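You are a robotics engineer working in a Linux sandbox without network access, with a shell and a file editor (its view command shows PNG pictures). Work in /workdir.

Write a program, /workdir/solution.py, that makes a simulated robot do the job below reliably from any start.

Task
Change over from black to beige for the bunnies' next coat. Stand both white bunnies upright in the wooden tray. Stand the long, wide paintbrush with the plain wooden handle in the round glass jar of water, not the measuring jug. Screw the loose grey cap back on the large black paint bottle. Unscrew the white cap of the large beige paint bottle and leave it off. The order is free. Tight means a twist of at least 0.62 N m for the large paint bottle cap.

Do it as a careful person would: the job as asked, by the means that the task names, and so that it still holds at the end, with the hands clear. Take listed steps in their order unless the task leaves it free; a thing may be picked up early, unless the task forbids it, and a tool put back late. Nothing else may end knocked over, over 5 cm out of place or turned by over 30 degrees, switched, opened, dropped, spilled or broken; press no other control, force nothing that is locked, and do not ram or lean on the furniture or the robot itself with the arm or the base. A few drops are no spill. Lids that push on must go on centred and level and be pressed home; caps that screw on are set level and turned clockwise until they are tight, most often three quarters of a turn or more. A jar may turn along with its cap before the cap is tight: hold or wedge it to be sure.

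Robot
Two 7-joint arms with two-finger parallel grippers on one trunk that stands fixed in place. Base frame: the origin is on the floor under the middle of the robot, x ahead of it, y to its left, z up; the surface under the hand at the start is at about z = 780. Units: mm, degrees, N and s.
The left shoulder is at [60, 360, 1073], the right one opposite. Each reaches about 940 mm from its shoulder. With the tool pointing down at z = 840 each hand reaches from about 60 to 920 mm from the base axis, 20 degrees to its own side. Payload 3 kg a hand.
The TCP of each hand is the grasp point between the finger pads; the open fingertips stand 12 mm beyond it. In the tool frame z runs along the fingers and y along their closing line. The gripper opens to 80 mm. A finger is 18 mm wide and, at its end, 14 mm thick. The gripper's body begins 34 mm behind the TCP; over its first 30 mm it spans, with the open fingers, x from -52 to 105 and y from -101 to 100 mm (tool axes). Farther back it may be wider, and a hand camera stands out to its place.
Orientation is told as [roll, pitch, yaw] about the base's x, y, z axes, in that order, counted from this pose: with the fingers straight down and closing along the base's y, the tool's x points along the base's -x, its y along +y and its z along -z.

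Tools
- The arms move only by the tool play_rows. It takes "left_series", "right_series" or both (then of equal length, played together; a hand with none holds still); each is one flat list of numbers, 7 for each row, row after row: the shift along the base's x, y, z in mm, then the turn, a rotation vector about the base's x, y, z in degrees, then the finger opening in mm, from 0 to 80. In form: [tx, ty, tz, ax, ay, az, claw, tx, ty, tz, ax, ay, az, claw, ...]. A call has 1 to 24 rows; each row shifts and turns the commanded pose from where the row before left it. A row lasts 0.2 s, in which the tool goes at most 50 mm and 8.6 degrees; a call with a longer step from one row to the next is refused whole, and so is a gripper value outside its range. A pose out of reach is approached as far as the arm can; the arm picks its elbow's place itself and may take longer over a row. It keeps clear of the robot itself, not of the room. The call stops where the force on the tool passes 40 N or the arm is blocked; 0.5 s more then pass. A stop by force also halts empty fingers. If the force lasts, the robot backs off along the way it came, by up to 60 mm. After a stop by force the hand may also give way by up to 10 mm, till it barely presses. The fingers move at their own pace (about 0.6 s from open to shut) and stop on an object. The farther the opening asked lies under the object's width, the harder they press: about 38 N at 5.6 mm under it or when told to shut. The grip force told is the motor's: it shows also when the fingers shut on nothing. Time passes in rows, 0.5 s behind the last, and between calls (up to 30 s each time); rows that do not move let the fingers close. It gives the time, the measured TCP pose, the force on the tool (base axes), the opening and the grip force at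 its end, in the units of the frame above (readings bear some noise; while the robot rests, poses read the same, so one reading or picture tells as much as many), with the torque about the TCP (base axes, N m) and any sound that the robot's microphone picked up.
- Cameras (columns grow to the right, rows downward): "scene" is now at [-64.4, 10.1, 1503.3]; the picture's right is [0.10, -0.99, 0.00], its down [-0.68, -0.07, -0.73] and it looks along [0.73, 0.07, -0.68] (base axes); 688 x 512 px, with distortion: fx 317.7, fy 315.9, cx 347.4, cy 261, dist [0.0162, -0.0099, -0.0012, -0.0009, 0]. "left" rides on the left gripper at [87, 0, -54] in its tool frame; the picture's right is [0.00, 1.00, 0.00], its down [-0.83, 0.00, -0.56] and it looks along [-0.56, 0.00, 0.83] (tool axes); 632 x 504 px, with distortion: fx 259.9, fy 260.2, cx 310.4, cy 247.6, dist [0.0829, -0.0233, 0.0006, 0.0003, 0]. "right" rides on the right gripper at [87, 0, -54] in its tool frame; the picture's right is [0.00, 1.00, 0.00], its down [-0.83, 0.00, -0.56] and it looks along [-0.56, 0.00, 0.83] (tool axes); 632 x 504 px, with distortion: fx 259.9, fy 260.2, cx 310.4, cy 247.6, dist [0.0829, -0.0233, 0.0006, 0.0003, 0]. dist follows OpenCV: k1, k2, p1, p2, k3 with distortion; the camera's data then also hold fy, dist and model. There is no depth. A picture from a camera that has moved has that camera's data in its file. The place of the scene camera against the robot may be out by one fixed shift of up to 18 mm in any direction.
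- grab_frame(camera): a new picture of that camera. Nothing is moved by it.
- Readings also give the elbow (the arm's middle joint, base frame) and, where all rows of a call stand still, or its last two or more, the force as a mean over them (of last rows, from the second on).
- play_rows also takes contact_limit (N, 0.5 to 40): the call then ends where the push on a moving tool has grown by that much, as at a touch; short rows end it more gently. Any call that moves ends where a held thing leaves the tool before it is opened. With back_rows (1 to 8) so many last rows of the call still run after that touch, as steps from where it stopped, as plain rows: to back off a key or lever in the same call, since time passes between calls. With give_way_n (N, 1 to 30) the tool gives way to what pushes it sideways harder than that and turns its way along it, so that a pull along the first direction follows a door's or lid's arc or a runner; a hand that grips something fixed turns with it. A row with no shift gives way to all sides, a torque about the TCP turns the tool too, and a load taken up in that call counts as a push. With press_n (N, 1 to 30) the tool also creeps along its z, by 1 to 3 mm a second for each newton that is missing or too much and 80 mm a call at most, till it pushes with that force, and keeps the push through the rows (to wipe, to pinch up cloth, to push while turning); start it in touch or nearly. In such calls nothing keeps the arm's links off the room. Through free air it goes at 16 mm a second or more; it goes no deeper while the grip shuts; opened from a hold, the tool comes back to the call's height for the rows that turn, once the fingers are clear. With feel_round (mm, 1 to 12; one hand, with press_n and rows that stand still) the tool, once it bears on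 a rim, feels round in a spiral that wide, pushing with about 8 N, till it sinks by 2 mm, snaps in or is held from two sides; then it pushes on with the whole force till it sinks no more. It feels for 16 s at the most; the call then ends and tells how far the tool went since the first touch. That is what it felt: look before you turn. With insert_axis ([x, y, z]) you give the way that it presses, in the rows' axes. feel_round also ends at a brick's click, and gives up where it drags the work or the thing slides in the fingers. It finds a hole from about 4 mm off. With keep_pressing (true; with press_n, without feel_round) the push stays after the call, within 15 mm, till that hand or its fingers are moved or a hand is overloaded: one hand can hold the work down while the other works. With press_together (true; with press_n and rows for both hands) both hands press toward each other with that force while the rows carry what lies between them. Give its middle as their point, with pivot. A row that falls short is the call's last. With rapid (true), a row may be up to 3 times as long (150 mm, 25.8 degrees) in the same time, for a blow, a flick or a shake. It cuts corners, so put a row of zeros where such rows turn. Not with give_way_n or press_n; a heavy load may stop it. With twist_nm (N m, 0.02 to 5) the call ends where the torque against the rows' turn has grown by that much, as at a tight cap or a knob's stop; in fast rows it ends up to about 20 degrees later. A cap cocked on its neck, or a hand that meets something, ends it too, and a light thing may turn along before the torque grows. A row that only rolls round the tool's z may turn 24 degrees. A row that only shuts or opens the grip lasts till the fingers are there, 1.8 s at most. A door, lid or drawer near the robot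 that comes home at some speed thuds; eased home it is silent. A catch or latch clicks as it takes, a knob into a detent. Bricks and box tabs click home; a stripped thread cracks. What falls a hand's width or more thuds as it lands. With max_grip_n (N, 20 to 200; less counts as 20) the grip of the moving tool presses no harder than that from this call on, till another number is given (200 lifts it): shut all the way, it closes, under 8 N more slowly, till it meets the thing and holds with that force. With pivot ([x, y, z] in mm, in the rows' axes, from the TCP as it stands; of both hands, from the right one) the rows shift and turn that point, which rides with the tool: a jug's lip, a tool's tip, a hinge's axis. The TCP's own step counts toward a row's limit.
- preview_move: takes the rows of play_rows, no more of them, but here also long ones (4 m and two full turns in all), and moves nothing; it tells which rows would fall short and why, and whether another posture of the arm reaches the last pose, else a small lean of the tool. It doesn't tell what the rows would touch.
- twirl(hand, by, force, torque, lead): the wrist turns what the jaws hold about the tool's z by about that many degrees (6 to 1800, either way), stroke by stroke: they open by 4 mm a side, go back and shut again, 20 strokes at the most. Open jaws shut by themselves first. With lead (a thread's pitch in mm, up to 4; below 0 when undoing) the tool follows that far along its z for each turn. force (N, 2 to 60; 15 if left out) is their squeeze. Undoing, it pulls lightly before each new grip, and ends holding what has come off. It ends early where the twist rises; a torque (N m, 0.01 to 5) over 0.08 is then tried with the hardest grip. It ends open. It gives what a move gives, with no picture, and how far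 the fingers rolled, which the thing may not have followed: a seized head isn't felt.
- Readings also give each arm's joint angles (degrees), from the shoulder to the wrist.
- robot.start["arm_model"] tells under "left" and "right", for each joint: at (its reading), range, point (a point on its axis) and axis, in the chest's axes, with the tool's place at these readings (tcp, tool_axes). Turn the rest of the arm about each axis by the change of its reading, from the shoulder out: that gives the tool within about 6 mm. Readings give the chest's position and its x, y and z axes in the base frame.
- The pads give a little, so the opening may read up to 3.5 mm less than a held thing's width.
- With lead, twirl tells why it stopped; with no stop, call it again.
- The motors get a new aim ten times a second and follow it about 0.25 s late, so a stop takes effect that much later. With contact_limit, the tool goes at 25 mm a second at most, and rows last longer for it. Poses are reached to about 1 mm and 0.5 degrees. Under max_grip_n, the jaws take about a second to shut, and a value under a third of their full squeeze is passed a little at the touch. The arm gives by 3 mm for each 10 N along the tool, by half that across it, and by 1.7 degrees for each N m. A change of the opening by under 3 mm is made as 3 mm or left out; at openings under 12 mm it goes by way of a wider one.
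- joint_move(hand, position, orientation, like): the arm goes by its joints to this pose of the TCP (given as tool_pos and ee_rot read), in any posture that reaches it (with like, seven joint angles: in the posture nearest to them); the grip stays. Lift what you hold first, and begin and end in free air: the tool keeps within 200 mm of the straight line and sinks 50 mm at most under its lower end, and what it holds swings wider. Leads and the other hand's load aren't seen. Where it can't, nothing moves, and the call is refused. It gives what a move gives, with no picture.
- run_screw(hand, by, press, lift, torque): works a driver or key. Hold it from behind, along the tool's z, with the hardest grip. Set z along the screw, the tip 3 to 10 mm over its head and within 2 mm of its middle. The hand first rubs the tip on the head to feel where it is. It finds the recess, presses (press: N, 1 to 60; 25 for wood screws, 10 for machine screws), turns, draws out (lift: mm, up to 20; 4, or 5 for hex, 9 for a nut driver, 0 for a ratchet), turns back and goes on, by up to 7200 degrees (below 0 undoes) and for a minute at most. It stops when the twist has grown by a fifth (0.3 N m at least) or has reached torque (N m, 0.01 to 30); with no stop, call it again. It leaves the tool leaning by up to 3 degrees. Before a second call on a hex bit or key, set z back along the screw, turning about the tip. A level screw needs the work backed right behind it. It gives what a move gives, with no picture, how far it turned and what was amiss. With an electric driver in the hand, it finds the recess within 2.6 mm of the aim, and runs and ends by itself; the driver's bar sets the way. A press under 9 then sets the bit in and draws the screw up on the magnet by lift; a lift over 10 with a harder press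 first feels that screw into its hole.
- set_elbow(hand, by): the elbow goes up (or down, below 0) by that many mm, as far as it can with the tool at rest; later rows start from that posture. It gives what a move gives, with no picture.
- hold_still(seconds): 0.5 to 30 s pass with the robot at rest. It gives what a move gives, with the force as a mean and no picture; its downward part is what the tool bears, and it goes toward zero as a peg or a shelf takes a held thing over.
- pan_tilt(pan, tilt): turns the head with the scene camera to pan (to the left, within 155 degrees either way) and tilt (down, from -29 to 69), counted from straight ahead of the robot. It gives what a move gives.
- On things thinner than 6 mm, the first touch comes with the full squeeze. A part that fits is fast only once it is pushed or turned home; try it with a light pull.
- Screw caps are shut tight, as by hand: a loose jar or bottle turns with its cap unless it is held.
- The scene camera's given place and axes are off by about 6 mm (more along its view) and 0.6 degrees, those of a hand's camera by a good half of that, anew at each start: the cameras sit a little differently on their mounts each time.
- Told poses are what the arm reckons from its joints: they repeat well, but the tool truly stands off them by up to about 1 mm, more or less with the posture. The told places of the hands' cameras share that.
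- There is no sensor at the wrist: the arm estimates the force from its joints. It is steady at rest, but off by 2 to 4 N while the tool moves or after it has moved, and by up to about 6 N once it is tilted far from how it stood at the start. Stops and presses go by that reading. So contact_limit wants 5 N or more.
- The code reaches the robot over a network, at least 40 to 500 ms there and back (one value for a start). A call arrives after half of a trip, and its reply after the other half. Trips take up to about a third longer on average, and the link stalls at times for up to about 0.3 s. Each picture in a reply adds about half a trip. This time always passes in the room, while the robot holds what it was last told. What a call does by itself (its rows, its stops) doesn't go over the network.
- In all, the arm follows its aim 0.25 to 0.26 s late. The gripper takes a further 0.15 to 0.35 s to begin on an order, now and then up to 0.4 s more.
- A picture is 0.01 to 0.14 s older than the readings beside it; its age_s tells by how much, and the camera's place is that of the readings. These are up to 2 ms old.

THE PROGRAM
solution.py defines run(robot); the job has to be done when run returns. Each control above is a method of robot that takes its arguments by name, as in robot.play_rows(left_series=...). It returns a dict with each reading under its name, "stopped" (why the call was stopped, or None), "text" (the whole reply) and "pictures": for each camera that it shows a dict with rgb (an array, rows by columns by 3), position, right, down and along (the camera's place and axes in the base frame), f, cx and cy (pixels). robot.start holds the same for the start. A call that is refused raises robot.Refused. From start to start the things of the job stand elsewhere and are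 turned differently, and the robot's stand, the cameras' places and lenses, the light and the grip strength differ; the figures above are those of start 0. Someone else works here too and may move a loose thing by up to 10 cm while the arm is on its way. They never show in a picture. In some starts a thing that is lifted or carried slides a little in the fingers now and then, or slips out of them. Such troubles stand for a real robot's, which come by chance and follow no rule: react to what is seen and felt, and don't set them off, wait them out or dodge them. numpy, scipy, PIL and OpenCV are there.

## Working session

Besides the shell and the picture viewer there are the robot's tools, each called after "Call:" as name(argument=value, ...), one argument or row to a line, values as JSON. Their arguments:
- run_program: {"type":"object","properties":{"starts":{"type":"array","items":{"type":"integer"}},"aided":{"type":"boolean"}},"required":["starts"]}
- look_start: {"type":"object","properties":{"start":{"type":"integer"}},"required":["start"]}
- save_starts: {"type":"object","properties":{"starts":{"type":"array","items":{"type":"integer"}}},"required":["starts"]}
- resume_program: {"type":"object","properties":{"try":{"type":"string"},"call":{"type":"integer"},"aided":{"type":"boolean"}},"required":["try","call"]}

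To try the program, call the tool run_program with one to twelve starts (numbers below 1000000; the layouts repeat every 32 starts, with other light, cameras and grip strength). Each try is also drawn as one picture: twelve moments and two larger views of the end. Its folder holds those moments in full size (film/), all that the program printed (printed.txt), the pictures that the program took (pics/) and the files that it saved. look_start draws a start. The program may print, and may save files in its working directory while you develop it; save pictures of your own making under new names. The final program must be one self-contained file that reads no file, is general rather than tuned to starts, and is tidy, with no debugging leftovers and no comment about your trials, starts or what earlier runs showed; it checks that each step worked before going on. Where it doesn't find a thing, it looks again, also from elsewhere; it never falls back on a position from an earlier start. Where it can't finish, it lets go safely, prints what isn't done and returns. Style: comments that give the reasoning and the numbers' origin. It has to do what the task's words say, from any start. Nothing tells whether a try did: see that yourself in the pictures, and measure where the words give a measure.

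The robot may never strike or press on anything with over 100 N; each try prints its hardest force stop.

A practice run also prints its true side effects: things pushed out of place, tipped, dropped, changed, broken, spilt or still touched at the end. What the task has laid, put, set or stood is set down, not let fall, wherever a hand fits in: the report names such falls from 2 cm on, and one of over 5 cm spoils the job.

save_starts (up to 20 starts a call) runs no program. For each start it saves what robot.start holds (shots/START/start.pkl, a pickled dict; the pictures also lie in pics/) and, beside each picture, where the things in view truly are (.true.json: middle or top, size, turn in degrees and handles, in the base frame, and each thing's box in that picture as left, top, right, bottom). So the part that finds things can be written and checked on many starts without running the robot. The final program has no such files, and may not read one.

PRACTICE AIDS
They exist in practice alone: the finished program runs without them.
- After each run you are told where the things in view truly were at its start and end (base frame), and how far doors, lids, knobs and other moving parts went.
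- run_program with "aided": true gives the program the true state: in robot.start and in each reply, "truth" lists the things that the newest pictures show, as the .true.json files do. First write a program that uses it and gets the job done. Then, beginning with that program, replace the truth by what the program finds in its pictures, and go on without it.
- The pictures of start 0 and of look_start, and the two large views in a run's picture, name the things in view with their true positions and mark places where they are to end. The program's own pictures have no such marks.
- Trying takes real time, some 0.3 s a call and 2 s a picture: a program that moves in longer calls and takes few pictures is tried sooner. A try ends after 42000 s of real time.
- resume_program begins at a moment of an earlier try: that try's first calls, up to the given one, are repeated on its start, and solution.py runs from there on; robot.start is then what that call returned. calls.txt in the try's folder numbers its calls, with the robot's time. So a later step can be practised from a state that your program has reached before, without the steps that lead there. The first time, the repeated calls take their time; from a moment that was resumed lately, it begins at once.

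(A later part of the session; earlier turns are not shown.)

Call:
run_program(
  starts=[180,181,182,183,184,185,186,187],
  aided=true,
)

```text
start 180: the program ran to its end; ended at 1677 s after 609 calls; force stops 0; side effects: none; picture: runs/038_start180/film.png
truly, at the start (base frame, mm): bunny figurine middle [767.0, 132.0, 810.0], turned 39.0 degrees; wooden tray top [418.0, 332.0, 785.0], turned 105.0 degrees; bunny figurine middle [609.0, 139.0, 810.0], turned -125.0 degrees; wide flat paintbrush middle [635.0, -306.0, 785.0], turned 82.0 degrees; rinse jar middle [486.0, -480.0, 828.0], turned -101.0 degrees; large paint bottle middle [677.0, -98.0, 851.0], turned -112.0 degrees; large paint bottle middle [385.0, -171.0, 851.0], turned 1.0 degrees; large paint bottle cap middle [385.0, -171.0, 919.0], turned 1.0 degrees; lower palette sheet middle [727.0, 90.0, 780.0], its own corners [[605.0, 226.0, 783.0], [618.0, -39.0, 781.0], [842.0, -41.0, 780.0], [835.0, 239.0, 786.0]], 100% lying open; upper palette sheet middle [731.0, 83.0, 781.0], its own corners [[604.0, 220.0, 783.0], [635.0, -63.0, 787.0], [849.0, -54.0, 785.0], [834.0, 238.0, 787.0]], 100% lying open; large paint bottle cap middle [520.0, -200.0, 792.0], turned -90.0 degrees; wooden tray middle [418.0, 332.0, 791.0], turned 105.0 degrees
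truly, at the end (base frame, mm): bunny figurine middle [436.0, 275.0, 815.0], turned -154.0 degrees; wooden tray top [418.0, 332.0, 785.0], turned 105.0 degrees; bunny figurine middle [403.0, 390.0, 815.0], turned 143.0 degrees; wide flat paintbrush middle [446.0, -481.0, 894.0], turned 3.0 degrees; rinse jar middle [486.0, -480.0, 828.0], turned -101.0 degrees; large paint bottle middle [677.0, -98.0, 851.0], turned -112.0 degrees; large paint bottle middle [385.0, -171.0, 851.0], turned 1.0 degrees; wooden tray middle [418.0, 332.0, 791.0], turned 105.0 degrees; large paint bottle cap middle [385.0, -171.0, 919.0], turned 1.0 degrees; banding wheel plate middle [700.0, 446.0, 820.0], turned to -3.9 degrees (shut 0.0, open 360.0); banding wheel middle [700.0, 446.0, 797.0], turned -90.0 degrees; large paint bottle cap middle [520.0, -200.0, 792.0], turned -90.0 degrees; cleaning rag middle [683.0, -637.0, 781.0], its own corners [[591.0, -558.0, 781.0], [603.0, -725.0, 781.0], [770.0, -714.0, 783.0], [758.0, -547.0, 781.0]], 100% lying open; craft dryer middle [730.0, 644.0, 809.0], turned -135.0 degrees
truly, parts that move: banding wheel plate turns from 0 (shut) to 360 (open) degrees: 0 at the start, -3.9 to 0 on the way, -3.9 at the end; craft dryer switch slides from 0 (shut) to 12 (open) mm: 0 at the start, 0 to 0 on the way, 0 at the end
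brush mode 0 slope 32
While standing the brush in the jar: the brush was not found.
While standing the brush in the jar: the brush was not found.
While standing the brush in the jar: the brush was not found.
While standing the brush in the jar: the brush was not found.
While standing the brush in the jar: the brush was not found.
Not done: standing the brush in the jar.
time 1677 cpu 652 pictures 189

start 181: the program ran to its end; ended at 2502 s after 806 calls; force stops 0; side effects: none; picture: runs/038_start181/film.png
truly, at the start (base frame, mm): bunny figurine middle [567.0, 294.0, 810.0], turned -177.0 degrees; wooden tray top [434.0, 291.0, 785.0], turned -90.0 degrees; bunny figurine middle [675.0, 100.0, 810.0], turned -29.0 degrees; wide flat paintbrush middle [585.0, -206.0, 785.0], turned 82.0 degrees; rinse jar middle [416.0, -464.0, 828.0], turned 106.0 degrees; large paint bottle middle [627.0, 2.0, 851.0], turned -113.0 degrees; large paint bottle middle [515.0, 26.0, 851.0], turned 63.0 degrees; large paint bottle cap middle [515.0, 26.0, 919.0], turned 63.0 degrees; paint cup middle [675.0, -220.0, 798.0], turned -90.0 degrees; large paint bottle cap middle [470.0, -100.0, 792.0], turned -90.0 degrees; wooden tray middle [434.0, 291.0, 791.0], turned -90.0 degrees; lower palette sheet middle [677.0, 190.0, 780.0], its own corners [[555.0, 326.0, 781.0], [568.0, 61.0, 781.0], [792.0, 59.0, 780.0], [785.0, 339.0, 786.0]], 100% lying open; upper palette sheet middle [681.0, 183.0, 781.0], its own corners [[554.0, 319.0, 781.0], [586.0, 36.0, 787.0], [799.0, 46.0, 785.0], [783.0, 338.0, 787.0]], 100% lying open; paint cup middle [695.0, -145.0, 798.0], turned -90.0 degrees; small paint bottle cap middle [860.0, -265.0, 865.0], turned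 -76.0 degrees; fine paintbrush middle [803.0, -479.0, 862.0], turned 153.0 degrees
truly, at the end (base frame, mm): bunny figurine middle [435.0, 243.0, 815.0], turned 173.0 degrees; wooden tray top [435.0, 307.0, 785.0], turned -89.0 degrees; bunny figurine middle [438.0, 366.0, 815.0], turned 21.0 degrees; wide flat paintbrush middle [379.0, -471.0, 892.0], turned 10.0 degrees; rinse jar middle [416.0, -464.0, 828.0], turned 106.0 degrees; large paint bottle middle [627.0, 2.0, 851.0], turned -113.0 degrees; large paint bottle middle [515.0, 26.0, 851.0], turned 63.0 degrees; blank greeting card middle [740.0, -840.0, 780.0], its own corners [[699.0, -779.0, 780.0], [705.0, -906.0, 780.0], [781.0, -902.0, 780.0], [774.0, -775.0, 780.0]], 100% lying open; sponge middle [790.0, -585.0, 796.0]; blank wooden gift tag middle [860.0, -810.0, 781.0], turned -85.0 degrees; small flat paintbrush middle [822.0, -499.0, 866.0], turned -98.0 degrees; cleaning rag middle [633.0, -538.0, 781.0], its own corners [[540.0, -460.0, 781.0], [555.0, -627.0, 781.0], [722.0, -614.0, 783.0], [707.0, -448.0, 781.0]], 100% lying open; fine paintbrush middle [803.0, -479.0, 862.0], turned 153.0 degrees; brush pot middle [820.0, -480.0, 832.0], turned -90.0 degrees; medium flat paintbrush middle [839.0, -466.0, 875.0], turned 23.0 degrees; rubber stamp middle [910.0, -920.0, 792.0], turned -82.0 degrees
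truly, parts that move: banding wheel plate turns from 0 (shut) to 360 (open) degrees: 0 at the start, 0 to 0 on the way, 0 at the end; craft dryer switch slides from 0 (shut) to 12 (open) mm: 0 at the start, 0 to 0 on the way, 0 at the end
brush mode 1 slope 7
While standing the bunnies in the tray: the load slid half out of the left hand.
While standing the bunnies in the tray: the first bunny is not in the fingers as it should be.
While standing the bunnies in the tray: the second bunny is not in the fingers as it should be.
While standing the brush in the jar: the brush is not in the fingers as it should be.
While standing the brush in the jar: the brush was not found.
While standing the brush in the jar: the brush was not found.
While standing the brush in the jar: the brush was not found.
DEV CAP
time 2501 cpu 1245 pictures 238

start 182: the program ran to its end; ended at 2198 s after 730 calls; force stops 0; side effects: none; picture: runs/038_start182/film.png
truly, at the start (base frame, mm): bunny figurine middle [691.0, 277.0, 810.0], turned 90.0 degrees; wooden tray top [460.0, 450.0, 785.0], turned -90.0 degrees; bunny figurine middle [750.0, 218.0, 810.0], turned 91.0 degrees; wide flat paintbrush middle [635.0, -156.0, 785.0], turned 82.0 degrees; rinse jar middle [500.0, -210.0, 828.0], turned -90.0 degrees; large paint bottle middle [677.0, 52.0, 851.0], turned -113.0 degrees; large paint bottle middle [480.0, 140.0, 851.0], turned -90.0 degrees; large paint bottle cap middle [480.0, 140.0, 919.0], turned -90.0 degrees; large paint bottle cap middle [520.0, -50.0, 792.0], turned -90.0 degrees; wooden tray middle [460.0, 450.0, 791.0], turned -90.0 degrees; paint cup middle [725.0, -170.0, 798.0], turned -90.0 degrees
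truly, at the end (base frame, mm): bunny figurine middle [462.0, 390.0, 815.0], turned 86.0 degrees; wooden tray top [460.0, 450.0, 785.0], turned -90.0 degrees; bunny figurine middle [460.0, 510.0, 815.0], turned 174.0 degrees; wide flat paintbrush middle [461.0, -213.0, 894.0], turned 3.0 degrees; rinse jar middle [500.0, -210.0, 828.0], turned -90.0 degrees; large paint bottle middle [677.0, 52.0, 851.0], turned -113.0 degrees; large paint bottle middle [480.0, 140.0, 851.0], turned -90.0 degrees; wooden tray middle [460.0, 450.0, 791.0], turned -90.0 degrees; large paint bottle cap middle [480.0, 140.0, 919.0], turned -90.0 degrees; banding wheel plate middle [700.0, 595.0, 820.0], turned to 0.0 degrees (shut 0.0, open 360.0); cleaning rag middle [683.0, -487.0, 781.0], its own corners [[591.0, -408.0, 781.0], [603.0, -575.0, 781.0], [770.0, -564.0, 783.0], [758.0, -398.0, 781.0]], 100% lying open; banding wheel middle [700.0, 595.0, 797.0], turned -90.0 degrees
truly, parts that move: banding wheel plate turns from 0 (shut) to 360 (open) degrees: 0 at the start, 0 to 0 on the way, 0 at the end; top drawer unit drawer slides from 0 (shut) to 415 (open) mm: 0 at the start, 0 to 0 on the way, 0 at the end; craft dryer switch slides from 0 (shut) to 12 (open) mm: 0 at the start, 0 to 0 on the way, 0 at the end
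brush mode 4 slope 27
While standing the brush in the jar: the brush was not found.
While standing the brush in the jar: the brush was not found.
While standing the brush in the jar: the brush was not found.
While standing the brush in the jar: the brush was not found.
While standing the brush in the jar: the brush was not found.
Not done: standing the brush in the jar.
time 2198 cpu 1188 pictures 217

start 183: the program ran to its end; ended at 2306 s after 806 calls; force stops 0; side effects: bunny tipped; bunny tipped; picture: runs/038_start183/film.png
truly, at the start (base frame, mm): bunny figurine middle [510.0, 167.0, 810.0], turned 47.0 degrees; wooden tray top [369.0, 371.0, 785.0], turned -172.0 degrees; bunny figurine middle [623.0, 82.0, 810.0], turned 108.0 degrees; wide flat paintbrush middle [535.0, -306.0, 785.0], turned 82.0 degrees; rinse jar middle [345.0, -420.0, 828.0], turned 144.0 degrees; large paint bottle middle [577.0, -98.0, 851.0], turned -112.0 degrees; large paint bottle middle [376.0, -72.0, 851.0], turned -49.0 degrees; paint cup middle [625.0, -320.0, 798.0], turned -90.0 degrees; large paint bottle cap middle [376.0, -72.0, 919.0], turned -49.0 degrees; paint cup middle [645.0, -245.0, 798.0], turned -90.0 degrees; large paint bottle cap middle [420.0, -200.0, 792.0], turned -90.0 degrees; lower palette sheet middle [627.0, 90.0, 780.0], its own corners [[505.0, 226.0, 783.0], [518.0, -39.0, 781.0], [742.0, -41.0, 780.0], [735.0, 239.0, 786.0]], 100% lying open; small paint bottle cap middle [810.0, -365.0, 865.0], turned -76.0 degrees; upper palette sheet middle [631.0, 83.0, 781.0], its own corners [[505.0, 220.0, 782.0], [535.0, -63.0, 787.0], [749.0, -55.0, 785.0], [734.0, 238.0, 787.0]], 100% lying open; fine paintbrush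 middle [753.0, -579.0, 862.0], turned 153.0 degrees; wooden stir stick middle [725.0, -400.0, 781.0], turned -86.0 degrees
truly, at the end (base frame, mm): bunny figurine middle [392.0, -28.0, 792.0], turned 34.0 degrees; wooden tray top [369.0, 371.0, 785.0], turned -172.0 degrees; bunny figurine middle [288.0, 218.0, 793.0], turned 156.0 degrees; wide flat paintbrush middle [306.0, -422.0, 894.0], turned 1.0 degrees; rinse jar middle [345.0, -420.0, 828.0], turned 144.0 degrees; large paint bottle middle [577.0, -98.0, 851.0], turned -112.0 degrees; large paint bottle middle [376.0, -73.0, 851.0], turned -48.0 degrees; small paint bottle cap middle [818.0, -433.0, 865.0], turned -91.0 degrees; small paint bottle cap middle [810.0, -365.0, 865.0], turned -76.0 degrees; small paint bottle cap middle [810.0, -501.0, 865.0], turned -106.0 degrees; fine paintbrush middle [753.0, -579.0, 862.0], turned 153.0 degrees; small paint bottle middle [818.0, -433.0, 823.0], turned -91.0 degrees; medium flat paintbrush middle [789.0, -566.0, 875.0], turned 23.0 degrees; small paint bottle middle [810.0, -365.0, 823.0], turned -76.0 degrees; wooden stir stick middle [725.0, -400.0, 781.0], turned -86.0 degrees; wooden stir stick middle [747.0, -412.0, 781.0], turned -93.0 degrees
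truly, parts that move: banding wheel plate turns from 0 (shut) to 360 (open) degrees: 0 at the start, 0 to 0 on the way, 0 at the end; craft dryer switch slides from 0 (shut) to 12 (open) mm: 0 at the start, 0 to 0 on the way, 0 at the end; glue gun trigger turns from 0 (shut) to 22 (open) degrees: -0 at the start, -0 to -0 on the way, -0 at the end
brush mode 1 slope 8
While standing the bunnies in the tray: the load slid half out of the left hand.
While standing the bunnies in the tray: the load slipped out of the left hand.
While standing the bunnies in the tray: the load slipped out of the left hand.
While standing the bunnies in the tray: the load slid half out of the left hand.
While standing the bunnies in the tray: the load slipped out of the left hand.
While standing the bunnies in the tray: the second bunny was not found.
While standing the brush in the jar: the brush was not found.
While standing the brush in the jar: the brush was not found.
While standing the brush in the jar: the brush was not found.
DEV CAP
time 2306 cpu 1179 pictures 245

start 184: the program ran to its end; ended at 2516 s after 864 calls; force stops 1, the hardest at 40 N; side effects: blank tray was pushed out of place; palette sheet was pushed out of place; palette sheet was pushed out of place; picture: runs/038_start184/film.png
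truly, at the start (base frame, mm): bunny figurine middle [700.0, 174.0, 810.0], turned 17.0 degrees; wooden tray top [476.0, 263.0, 785.0], turned -76.0 degrees; bunny figurine middle [817.0, 202.0, 810.0], turned -38.0 degrees; wide flat paintbrush middle [685.0, -306.0, 785.0], turned 82.0 degrees; rinse jar middle [413.0, -314.0, 828.0], turned -158.0 degrees; large paint bottle middle [727.0, -98.0, 851.0], turned -112.0 degrees; large paint bottle middle [455.0, -87.0, 851.0], turned -6.0 degrees; large paint bottle cap middle [455.0, -87.0, 919.0], turned -6.0 degrees; wooden tray middle [476.0, 263.0, 791.0], turned -76.0 degrees; large paint bottle cap middle [570.0, -200.0, 792.0], turned -90.0 degrees; lower palette sheet middle [777.0, 90.0, 780.0], its own corners [[655.0, 226.0, 783.0], [668.0, -39.0, 781.0], [892.0, -40.0, 780.0], [885.0, 240.0, 786.0]], 100% lying open; upper palette sheet middle [781.0, 85.0, 781.0], its own corners [[655.0, 221.0, 783.0], [686.0, -62.0, 787.0], [899.0, -53.0, 785.0], [884.0, 239.0, 786.0]], 100% lying open; banding wheel plate middle [750.0, 445.0, 820.0], turned to 0.0 degrees (shut 0.0, open 360.0); banding wheel middle [750.0, 445.0, 797.0], turned -90.0 degrees
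truly, at the end (base frame, mm): bunny figurine middle [670.0, 323.0, 815.0], turned 53.0 degrees; wooden tray top [607.0, 329.0, 785.0], turned -7.0 degrees; bunny figurine middle [549.0, 337.0, 815.0], turned 112.0 degrees; wide flat paintbrush middle [372.0, -314.0, 895.0], turned 1.0 degrees; rinse jar middle [413.0, -314.0, 828.0], turned -158.0 degrees; large paint bottle middle [727.0, -98.0, 851.0], turned -112.0 degrees; large paint bottle middle [455.0, -87.0, 851.0], turned -6.0 degrees; small paint bottle cap middle [960.0, -365.0, 865.0], turned -76.0 degrees; paint cup middle [775.0, -320.0, 798.0], turned -90.0 degrees; small paint bottle cap middle [968.0, -433.0, 865.0], turned -91.0 degrees; wooden stir stick middle [875.0, -400.0, 781.0], turned -86.0 degrees; wooden stir stick middle [897.0, -412.0, 781.0], turned -93.0 degrees; small paint bottle middle [960.0, -365.0, 823.0], turned -76.0 degrees; small paint bottle cap middle [960.0, -501.0, 865.0], turned -106.0 degrees; paint cup middle [795.0, -245.0, 798.0], turned -90.0 degrees; small paint bottle middle [968.0, -433.0, 823.0], turned -91.0 degrees
truly, parts that move: banding wheel plate turns from 0 (shut) to 360 (open) degrees: 0 at the start, -6 to 0 on the way, -6 at the end; glue gun trigger turns from 0 (shut) to 22 (open) degrees: -0 at the start, -0 to -0 on the way, -0 at the end; glue gun switch slides from 0 (shut) to 10 (open) mm: 0 at the start, 0 to 0 on the way, 0 at the end; craft dryer switch slides from 0 (shut) to 12 (open) mm: 0 at the start, 0 to 0 on the way, 0 at the end
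brush mode 0 slope 38
While standing the bunnies in the tray: the load slid half out of the left hand.
While standing the bunnies in the tray: the load slid half out of the left hand.
While standing the bunnies in the tray: the load slipped out of the left hand.
While standing the brush in the jar: the brush was not found.
While standing the brush in the jar: the brush was not found.
While standing the brush in the jar: the brush was not found.
While standing the brush in the jar: the brush was not found.
DEV CAP
time 2516 cpu 604 pictures 241

start 185: the program ran to its end; ended at 1881 s after 761 calls; force stops 0; side effects: bunny tipped; picture: runs/038_start185/film.png
truly, at the start (base frame, mm): bunny figurine middle [691.0, 77.0, 810.0], turned 90.0 degrees; wooden tray top [460.0, 250.0, 785.0], turned -90.0 degrees; bunny figurine middle [750.0, 18.0, 810.0], turned 91.0 degrees; wide flat paintbrush middle [635.0, -356.0, 785.0], turned 82.0 degrees; rinse jar middle [500.0, -410.0, 828.0], turned -90.0 degrees; large paint bottle middle [677.0, -148.0, 851.0], turned -113.0 degrees; large paint bottle middle [480.0, -60.0, 851.0], turned -90.0 degrees; large paint bottle cap middle [480.0, -60.0, 919.0], turned -90.0 degrees; large paint bottle cap middle [520.0, -250.0, 792.0], turned -90.0 degrees; lower palette sheet middle [727.0, 40.0, 780.0], its own corners [[605.0, 176.0, 783.0], [618.0, -89.0, 781.0], [842.0, -91.0, 780.0], [835.0, 189.0, 786.0]], 100% lying open; upper palette sheet middle [731.0, 33.0, 781.0], its own corners [[604.0, 170.0, 783.0], [635.0, -114.0, 786.0], [849.0, -104.0, 785.0], [834.0, 188.0, 787.0]], 100% lying open; paint cup middle [725.0, -370.0, 798.0], turned -90.0 degrees; paint cup middle [745.0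, -295.0, 798.0], turned -90.0 degrees; banding wheel plate middle [700.0, 395.0, 820.0], turned to 0.0 degrees (shut 0.0, open 360.0); wooden tray middle [460.0, 250.0, 791.0], turned -90.0 degrees
truly, at the end (base frame, mm): bunny figurine middle [492.0, 130.0, 798.0], turned 139.0 degrees; wooden tray top [460.0, 250.0, 785.0], turned -90.0 degrees; bunny figurine middle [460.0, 311.0, 815.0], turned 174.0 degrees; wide flat paintbrush middle [462.0, -408.0, 892.0], turned 0.0 degrees; rinse jar middle [500.0, -410.0, 828.0], turned -90.0 degrees; large paint bottle middle [677.0, -148.0, 851.0], turned -113.0 degrees; large paint bottle middle [480.0, -60.0, 851.0], turned -90.0 degrees; cleaning rag middle [683.0, -687.0, 781.0], its own corners [[591.0, -608.0, 781.0], [603.0, -775.0, 781.0], [770.0, -764.0, 783.0], [758.0, -598.0, 781.0]], 100% lying open; paint cup middle [725.0, -370.0, 798.0], turned -90.0 degrees; wooden tray middle [460.0, 250.0, 791.0], turned -90.0 degrees; large paint bottle cap middle [520.0, -250.0, 792.0], turned -90.0 degrees; small flat paintbrush middle [872.0, -649.0, 866.0], turned -98.0 degrees; banding wheel plate middle [700.0, 395.0, 820.0], turned to 0.0 degrees (shut 0.0, open 360.0); wooden stir stick middle [825.0, -450.0, 781.0], turned -86.0 degrees; brush pot middle [870.0, -630.0, 832.0], turned -90.0 degrees; medium flat paintbrush middle [889.0, -616.0, 875.0], turned 23.0 degrees
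truly, parts that move: banding wheel plate turns from 0 (shut) to 360 (open) degrees: 0 at the start, 0 to 0 on the way, 0 at the end; craft dryer switch slides from 0 (shut) to 12 (open) mm: 0 at the start, 0 to 0 on the way, 0 at the end
brush mode 4 slope -37
While standing the bunnies in the tray: there is no room to grasp the second bunny.
While standing the bunnies in the tray: there is no room to grasp the second bunny.
While standing the bunnies in the tray: there is no room to grasp the first bunny.
While standing the bunnies in the tray: there is no room to grasp the second bunny.
While standing the bunnies in the tray: there is no room to grasp the second bunny.
While standing the bunnies in the tray: there is no room to grasp the first bunny.
While standing the brush in the jar: the brush was not found.
While standing the brush in the jar: the brush was not found.
While standing the brush in the jar: the brush was not found.
DEV CAP
time 1881 cpu 636 pictures 250

start 186: the program ran to its end; ended at 2515 s after 850 calls; force stops 0; side effects: bunny was dropped, not set down; picture: runs/038_start186/film.png
truly, at the start (base frame, mm): bunny figurine middle [707.0, 236.0, 810.0], turned 48.0 degrees; wooden tray top [345.0, 307.0, 785.0], turned 75.0 degrees; bunny figurine middle [644.0, 95.0, 810.0], turned 99.0 degrees; wide flat paintbrush middle [535.0, -206.0, 785.0], turned 82.0 degrees; rinse jar middle [369.0, -355.0, 828.0], turned -34.0 degrees; large paint bottle middle [577.0, 2.0, 851.0], turned -113.0 degrees; large paint bottle middle [258.0, -121.0, 851.0], turned -123.0 degrees; lower palette sheet middle [627.0, 190.0, 780.0], its own corners [[505.0, 326.0, 783.0], [518.0, 61.0, 781.0], [742.0, 59.0, 780.0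], [735.0, 339.0, 786.0]], 100% lying open; upper palette sheet middle [631.0, 183.0, 781.0], its own corners [[504.0, 320.0, 783.0], [535.0, 36.0, 787.0], [749.0, 46.0, 785.0], [734.0, 338.0, 787.0]], 100% lying open; large paint bottle cap middle [258.0, -121.0, 919.0], turned -123.0 degrees; paint cup middle [625.0, -220.0, 798.0], turned -90.0 degrees; wooden tray middle [345.0, 307.0, 791.0], turned 75.0 degrees; paint cup middle [645.0, -145.0, 798.0], turned -90.0 degrees; large paint bottle cap middle [420.0, -100.0, 792.0], turned -90.0 degrees; fine paintbrush middle [753.0, -479.0, 862.0], turned 153.0 degrees; small paint bottle cap middle [810.0, -265.0, 865.0], turned -76.0 degrees
truly, at the end (base frame, mm): bunny figurine middle [313.0, 246.0, 815.0], turned -43.0 degrees; wooden tray top [328.0, 306.0, 785.0], turned 73.0 degrees; bunny figurine middle [354.0, 365.0, 815.0], turned 177.0 degrees; wide flat paintbrush middle [450.0, -355.0, 852.0], turned -1.0 degrees; rinse jar middle [369.0, -355.0, 828.0], turned -34.0 degrees; large paint bottle middle [577.0, 2.0, 851.0], turned -113.0 degrees; large paint bottle middle [258.0, -121.0, 851.0], turned -123.0 degrees; cleaning rag middle [583.0, -537.0, 781.0], its own corners [[491.0, -458.0, 781.0], [503.0, -625.0, 781.0], [670.0, -614.0, 783.0], [658.0, -448.0, 781.0]], 100% lying open; banding wheel plate middle [600.0, 545.0, 820.0], turned to 0.0 degrees (shut 0.0, open 360.0); paint cup middle [625.0, -220.0, 798.0], turned -90.0 degrees; fine paintbrush middle [753.0, -479.0, 862.0], turned 153.0 degrees; banding wheel middle [600.0, 545.0, 797.0], turned -90.0 degrees; wooden tray middle [328.0, 306.0, 791.0], turned 73.0 degrees; large paint bottle cap middle [258.0, -121.0, 919.0], turned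 -123.0 degrees; small flat paintbrush middle [772.0, -499.0, 866.0], turned -98.0 degrees; large paint bottle cap middle [420.0, -100.0, 792.0], turned -90.0 degrees
truly, parts that move: banding wheel plate turns from 0 (shut) to 360 (open) degrees: 0 at the start, 0 to 0 on the way, 0 at the end; craft dryer switch slides from 0 (shut) to 12 (open) mm: 0 at the start, 0 to 0 on the way, 0 at the end; glue gun trigger turns from 0 (shut) to 22 (open) degrees: -0 at the start, -0 to -0 on the way, -0 at the end
brush mode 0 slope 37
While standing the bunnies in the tray: the load slipped out of the left hand.
While standing the bunnies in the tray: the second bunny is not in the fingers as it should be.
While standing the bunnies in the tray: the second bunny was not found.
While standing the brush in the jar: the brush was not found.
While standing the brush in the jar: the brush was not found.
While standing the brush in the jar: the brush was not found.
While standing the brush in the jar: the brush was not found.
While standing the brush in the jar: the brush was not found.
While standing the brush in the jar: the brush was not found.
DEV CAP
time 2515 cpu 1314 pictures 256

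start 187: the program ran to its end; ended at 1254 s after 476 calls; force stops 0; side effects: none; picture: runs/038_start187/film.png
truly, at the start (base frame, mm): bunny figurine middle [690.0, 220.0, 810.0], turned -49.0 degrees; wooden tray top [474.0, 298.0, 785.0], turned 83.0 degrees; bunny figurine middle [771.0, 207.0, 810.0], turned -79.0 degrees; wide flat paintbrush middle [685.0, -306.0, 785.0], turned 82.0 degrees; rinse jar middle [570.0, -530.0, 828.0], turned -117.0 degrees; large paint bottle middle [727.0, -98.0, 851.0], turned -112.0 degrees; large paint bottle middle [539.0, -38.0, 851.0], turned -98.0 degrees; large paint bottle cap middle [539.0, -38.0, 919.0], turned -98.0 degrees; wooden tray middle [474.0, 298.0, 791.0], turned 83.0 degrees; large paint bottle cap middle [570.0, -200.0, 792.0], turned -90.0 degrees; banding wheel plate middle [750.0, 445.0, 820.0], turned to 0.0 degrees (shut 0.0, open 360.0); lower palette sheet middle [778.0, 91.0, 780.0], its own corners [[657.0, 227.0, 781.0], [669.0, -38.0, 781.0], [893.0, -40.0, 780.0], [887.0, 240.0, 787.0]], 100% lying open; upper palette sheet middle [782.0, 85.0, 781.0], its own corners [[653.0, 219.0, 782.0], [689.0, -64.0, 786.0], [902.0, -51.0, 786.0], [881.0, 241.0, 788.0]], 100% lying open; banding wheel middle [750.0, 445.0, 797.0], turned -90.0 degrees; paint cup middle [775.0, -320.0, 798.0], turned -90.0 degrees
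truly, at the end (base frame, mm): bunny figurine middle [465.0, 238.0, 815.0], turned 175.0 degrees; wooden tray top [474.0, 298.0, 785.0], turned 83.0 degrees; bunny figurine middle [481.0, 356.0, 815.0], turned -158.0 degrees; wide flat paintbrush middle [532.0, -528.0, 892.0], turned -1.0 degrees; rinse jar middle [570.0, -530.0, 828.0], turned -117.0 degrees; large paint bottle middle [727.0, -98.0, 851.0], turned -112.0 degrees; large paint bottle middle [539.0, -38.0, 851.0], turned -98.0 degrees; wooden tray middle [474.0, 298.0, 791.0], turned 83.0 degrees; banding wheel plate middle [750.0, 445.0, 820.0], turned to 0.0 degrees (shut 0.0, open 360.0); large paint bottle cap middle [570.0, -200.0, 792.0], turned -90.0 degrees; banding wheel middle [750.0, 445.0, 797.0], turned -90.0 degrees
truly, parts that move: banding wheel plate turns from 0 (shut) to 360 (open) degrees: 0 at the start, 0 to 0 on the way, 0 at the end; glue gun trigger turns from 0 (shut) to 22 (open) degrees: -0 at the start, -0 to -0 on the way, -0 at the end; glue gun switch slides from 0 (shut) to 10 (open) mm: 0 at the start, 0 to 0 on the way, 0 at the end
inject: the load slid half out of the left hand
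While standing the brush in the jar: the brush was not found.
While standing the brush in the jar: the brush was not found.
While standing the brush in the jar: the brush was not found.
While standing the brush in the jar: the brush was not found.
While standing the brush in the jar: the brush was not found.
Not done: standing the brush in the jar.
time 1254 cpu 438 pictures 163
```

```bash
cd /workdir && cat > dev/brief.sh <<'E'
#!/bin/sh
# brief.sh run from to
awk -v a=$2 -v b=$3 '$1>=a && $1<=b' runs/$1/log.txt | grep -v "  at .* \(970\|1060\) \|  find\|inspect tray\|twist" | sed -e 's/ q .*//' -e 's/; the commanded.*//' -e 's/figurine //' -e 's/wide flat paint//' -e 's/the force on the tool changed.*/contact/' -e 's/  */ /g' | cut -c1-170
E
for s in 180 181 182 183 184 185 186; do grep INJECTED runs/038_start$s/log.txt; done; sh dev/brief.sh 038_start184 250 1300 | head -120
```

```text
 276.7 INJECTED
 374.5 INJECTED
 274.6 INJECTED
 278.5 INJECTED
 298.1 INJECTED
 303.3 INJECTED
 261.5 INJECTED
 250.8 inspect brush BRUSH(684 -305 780 y82 r0 c1.20 e0.83) err -0.5 1.2
 250.8 grasp -10 ('right', '-85 0 14', 'cost 8')
 264.2 at right 673 -389 848 0 -0 0 82
 264.2 still brush True
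 270.7 grip right 6.1 F 40.6 T -0.02
 273.0 TRUE brush 684 -305 810 yaw 82.0 tilt 1
 275.8 TRUE brush 685 -306 966 yaw 82.0 tilt 1
 279.7 TRUE brush 474 -315 915 yaw 0.0 tilt 37
 281.8 TRUE brush 473 -315 895 yaw 0.0 tilt 37
 281.8 at right 413 -314 954 -0 38 0 -0
 285.7 TRUE brush 473 -315 871 yaw 0.0 tilt 37
 287.8 TRUE brush 497 -308 850 yaw -2.0 tilt 32
 298.1 INJECTED
 388.6 inspect first bunny BUNNY(488 386 785 y101 r1 c0.59 e0.87) err 1.6 0.3
 403.6 inspect second bunny BUNNY(532 231 785 y321 r0 c0.55 e0.89) err 0.5 0.8
 403.6 grasp -17 ('left', '-12 0 29', 'cost 5')
 419.9 at left 514 227 867 12 -9 0 -39
 419.9 still second bunny True
 426.6 TRUE bunny 535 231 815 yaw -36.0 tilt 4
 426.6 TRUE wooden tray 480 263 791 yaw -76.0 tilt 0
 426.6 stop left 522.8 237.7 817.3 11.7 -9.5 0.0 -38.7 | stops so far: 1, the hardest at 40 N stopped in row 1 (left hand): the force on the tool passed its limit at 40 N
 426.6 grip left 25.5 F 40.6 T -0.06
 428.9 TRUE bunny 535 231 840 yaw -36.0 tilt 4
 428.9 stop left 522.6 238.0 841.8 11.7 -9.5 0.0 -38.7 | stops so far: 1, the hardest at 40 N
 431.6 TRUE bunny 534 229 840 yaw -81.0 tilt 4
 431.6 stop left 530.2 242.1 841.3 1.6 -15.2 0.0 -83.5 | stops so far: 1, the hardest at 40 N
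 435.8 TRUE bunny 534 234 840 yaw 9.0 tilt 4
 435.8 stop left 520.4 230.2 841.6 14.8 1.3 -0.0 5.9 | stops so far: 1, the hardest at 40 N
 437.6 TRUE bunny 534 234 876 yaw 9.0 tilt 4
 437.6 stop left 520.6 230.2 878.2 14.8 1.3 -0.0 5.8 | stops so far: 1, the hardest at 40 N
 444.5 TRUE bunny 491 203 876 yaw -147.0 tilt 4
 444.5 stop left 502.4 211.7 877.9 -13.1 -7.5 0.0 -149.6 | stops so far: 1, the hardest at 40 N
 449.2 TRUE bunny 491 203 866 yaw -147.0 tilt 4
 449.2 stop left 502.5 211.7 867.8 -13.2 -7.4 0.0 -150.0 | stops so far: 1, the hardest at 40 N
 449.2 at left 503 211 867 -13 -7 0 -150
 449.2 still tray True
 452.4 TRUE bunny 492 202 841 yaw -147.0 tilt 4
 452.4 stop left 502.7 210.8 842.8 -13.2 -7.4 0.0 -150.0 | stops so far: 1, the hardest at 40 N
 456.8 TRUE bunny 491 203 816 yaw -147.0 tilt 4
 456.8 stop left 502.3 210.9 817.2 -13.2 -7.4 0.0 -150.0 | stops so far: 1, the hardest at 40 N stopped in row 18 (left hand): contact
 456.8 lowered -0.2 -0.2 -0.1
 459.0 TRUE bunny 493 201 815 yaw -146.0 tilt 0
 459.0 stop left 502.4 210.9 817.2 -13.2 -7.4 0.0 -150.0 | stops so far: 1, the hardest at 40 N
 461.3 stop left 495.1 223.9 869.9 -13.2 -7.4 0.0 -150.0 | stops so far: 1, the hardest at 40 N
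 463.4 stop left 495.2 223.8 869.8 -13.2 -7.4 0.0 -150.0 | stops so far: 1, the hardest at 40 N
 465.7 stop left 487.8 236.0 923.1 -13.2 -7.4 0.0 -150.0 | stops so far: 1, the hardest at 40 N
 467.5 stop left 488.1 236.4 974.1 -13.2 -7.6 0.0 -150.0 | stops so far: 1, the hardest at 40 N
 473.1 stop left 400.4 500.3 1060.1 -0.1 0.1 0.0 0.1 | stops so far: 1, the hardest at 40 N
 476.5 stop left 400.2 500.8 1060.3 -0.1 0.1 0.0 0.0 | stops so far: 1, the hardest at 40 N
 476.5 grasp -inf None
 476.5 grasp -50 ('left', '2 -2 21', 'cost 0')
 483.8 stop left 400.2 500.8 1060.3 -0.1 0.1 0.0 0.0 | stops so far: 1, the hardest at 40 N
 486.1 stop left 473.1 386.3 962.2 1.6 -19.8 0.0 4.2 | stops so far: 1, the hardest at 40 N
 491.7 stop left 473.3 386.6 854.5 1.2 -20.0 0.0 4.1 | stops so far: 1, the hardest at 40 N
 491.7 at left 473 387 855 1 -20 0 4
 491.7 still first bunny True
 496.5 stop left 492.1 387.8 802.7 1.3 -19.9 0.0 4.1 | stops so far: 1, the hardest at 40 N
 503.1 TRUE bunny 487 195 815 yaw -148.0 tilt 0
 503.1 TRUE bunny 483 386 799 yaw 76.0 tilt 101
 503.1 TRUE wooden tray 476 257 791 yaw -78.0 tilt 0
 503.1 stop left 492.2 387.7 803.4 1.7 -19.9 0.0 4.6 | stops so far: 1, the hardest at 40 N
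 503.1 grip left 52.7 F 40.7 T 0.16
 505.4 TRUE bunny 484 195 822 yaw -149.0 tilt 4
 505.4 TRUE bunny 484 387 821 yaw 75.0 tilt 101
 505.4 TRUE wooden tray 475 259 803 yaw -80.0 tilt 4
 505.4 stop left 492.5 388.1 826.8 1.7 -19.9 0.0 4.3 | stops so far: 1, the hardest at 40 N
 506.9 stop left 491.7 387.6 828.2 1.7 -19.8 0.0 4.3 | stops so far: 1, the hardest at 40 N
 509.8 TRUE bunny 351 242 812 yaw 166.0 tilt 9
 509.8 TRUE bunny 485 389 822 yaw 29.0 tilt 103
 509.8 TRUE wooden tray 389 306 794 yaw -125.0 tilt 9
 509.8 stop left 491.8 384.0 829.0 -12.8 -15.3 0.0 -40.5 | stops so far: 1, the hardest at 40 N
 509.8 TROUBLE the load slid half out of the left hand
 513.9 TRUE bunny 488 187 815 yaw -143.0 tilt 0
 513.9 TRUE bunny 486 391 821 yaw 107.0 tilt 83
 513.9 TRUE wooden tray 477 262 791 yaw -80.0 tilt 0
 513.9 SLID BUNNY -7 6 5 -19 opening 46.6 of 46.6
 513.9 stop left 489.4 388.8 828.1 15.1 -13.3 0.0 49.3 | stops so far: 1, the hardest at 40 N
 516.7 TRUE bunny 488 190 814 yaw -143.0 tilt 0
 516.7 TRUE bunny 487 391 809 yaw 90.0 tilt 96
 516.7 TRUE wooden tray 478 265 791 yaw -80.0 tilt 0
 516.7 SLID BUNNY -7 5 6 -5 opening 46.2 of 46.6
 516.7 stop left 489.7 388.2 816.4 10.4 -15.4 0.0 33.8 | stops so far: 1, the hardest at 40 N stopped in row 9 (left hand): contact
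 518.8 TRUE bunny 491 387 798 yaw 96.0 tilt 102
 518.8 stop left 489.5 388.3 816.4 10.2 -15.5 0.0 33.0 | stops so far: 1, the hardest at 40 N
 521.1 stop left 475.3 379.1 867.9 10.2 -15.5 0.0 33.0 | stops so far: 1, the hardest at 40 N
 523.2 stop left 475.2 379.3 962.4 10.2 -15.5 0.0 33.0 | stops so far: 1, the hardest at 40 N
 525.7 stop left 399.6 500.2 1060.4 0.0 -0.2 0.0 0.3 | stops so far: 1, the hardest at 40 N
 541.0 stop left 399.7 500.0 1060.4 -0.2 -0.3 0.0 0.2 | stops so far: 1, the hardest at 40 N
 542.5 stop right 400.1 -499.2 1059.9 -0.1 -0.2 0.0 0.1 | stops so far: 1, the hardest at 40 N
 544.2 stop right 400.1 -499.2 1059.9 -0.1 -0.2 0.0 0.1 | stops so far: 1, the hardest at 40 N
 545.8 stop left 399.7 500.7 1060.5 0.2 0.3 -0.0 0.2 | stops so far: 1, the hardest at 40 N
 547.3 stop right 400.2 -500.5 1060.2 0.3 0.4 -0.0 0.2 | stops so far: 1, the hardest at 40 N
 549.9 stop left 400.4 499.6 1059.4 -5.5 8.1 0.0 35.0 | stops so far: 1, the hardest at 40 N
 553.6 stop left 400.4 169.9 1060.1 -3.7 9.4 0.0 19.9 | stops so far: 1, the hardest at 40 N
 556.7 stop left 639.9 170.2 1059.9 -3.4 9.2 0.0 19.8 | stops so far: 1, the hardest at 40 N
 560.8 stop left 380.0 70.1 1130.7 7.9 6.3 -0.0 -49.7 | stops so far: 1, the hardest at 40 N
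 565.0 stop left 399.9 500.2 1059.9 -0.0 -0.2 0.0 -0.1 | stops so far: 1, the hardest at 40 N
 567.5 stop right 400.4 -500.2 1060.2 5.5 8.1 -0.0 -35.2 | stops so far: 1, the hardest at 40 N
 571.2 stop right 399.5 -169.5 1060.0 3.4 9.4 -0.0 -20.0 | stops so far: 1, the hardest at 40 N
 574.5 stop right 640.9 -170.6 1060.2 3.4 9.4 -0.0 -20.1 | stops so far: 1, the hardest at 40 N
 578.7 stop right 379.9 -70.7 1129.1 -7.6 6.2 0.0 49.9 | stops so far: 1, the hardest at 40 N
 582.8 stop right 399.7 -499.2 1059.7 0.1 0.4 -0.0 0.1 | stops so far: 1, the hardest at 40 N
 610.3 stop left 471.6 284.9 970.6 0.1 0.3 -0.0 -67.3 | stops so far: 1, the hardest at 40 N
 613.9 stop left 460.3 270.8 969.7 0.2 -0.0 0.0 -12.7 | stops so far: 1, the hardest at 40 N
 620.2 stop left 464.3 252.3 970.2 -0.1 -0.1 0.0 42.4 | stops so far: 1, the hardest at 40 N
 626.2 stop left 484.8 209.9 969.5 0.0 -0.1 0.0 -76.5 | stops so far: 1, the hardest at 40 N
 629.8 stop left 472.1 197.8 970.8 0.2 -0.1 0.0 -21.1 | stops so far: 1, the hardest at 40 N
 633.3 stop left 473.1 180.2 969.7 0.0 -0.2 0.0 33.5 | stops so far: 1, the hardest at 40 N
 633.3 inspect first bunny BUNNY(489 191 785 y222 r0 c0.41 e0.92) err 1.2 0.0
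 639.8 stop left 485.5 402.8 969.7 0.1 0.2 -0.0 -51.6 | stops so far: 1, the hardest at 40 N
 643.3 stop left 477.5 385.0 969.8 0.1 0.1 -0.0 3.5 | stops so far: 1, the hardest at 40 N
 647.0 stop left 487.1 369.0 969.8 0.0 -0.0 0.0 58.5 | stops so far: 1, the hardest at 40 N
 647.0 inspect second bunny BUNNY(497 387 785 y102 r1 c0.59 e0.88) err 1.6 -0.8
 647.0 grasp -inf None
 647.0 grasp -65 ('left', '2 -2 21', 'cost 0')
 652.9 stop left 487.1 369.0 969.7 0.0 -0.0 0.0 58.4 | stops so far: 1, the hardest at 40 N
 654.4 stop left 486.8 369.0 974.2 0.0 -0.0 0.0 58.4 | stops so far: 1, the hardest at 40 N
 657.8 stop left 539.7 392.8 974.1 -4.6 44.7 0.0 5.7 | stops so far: 1, the hardest at 40 N
 664.4 stop left 539.5 392.7 841.7 -4.2 44.7 0.0 5.2 | stops so far: 1, the hardest at 40 N
 664.4 at left 539 393 842 -4 45 0 5
```

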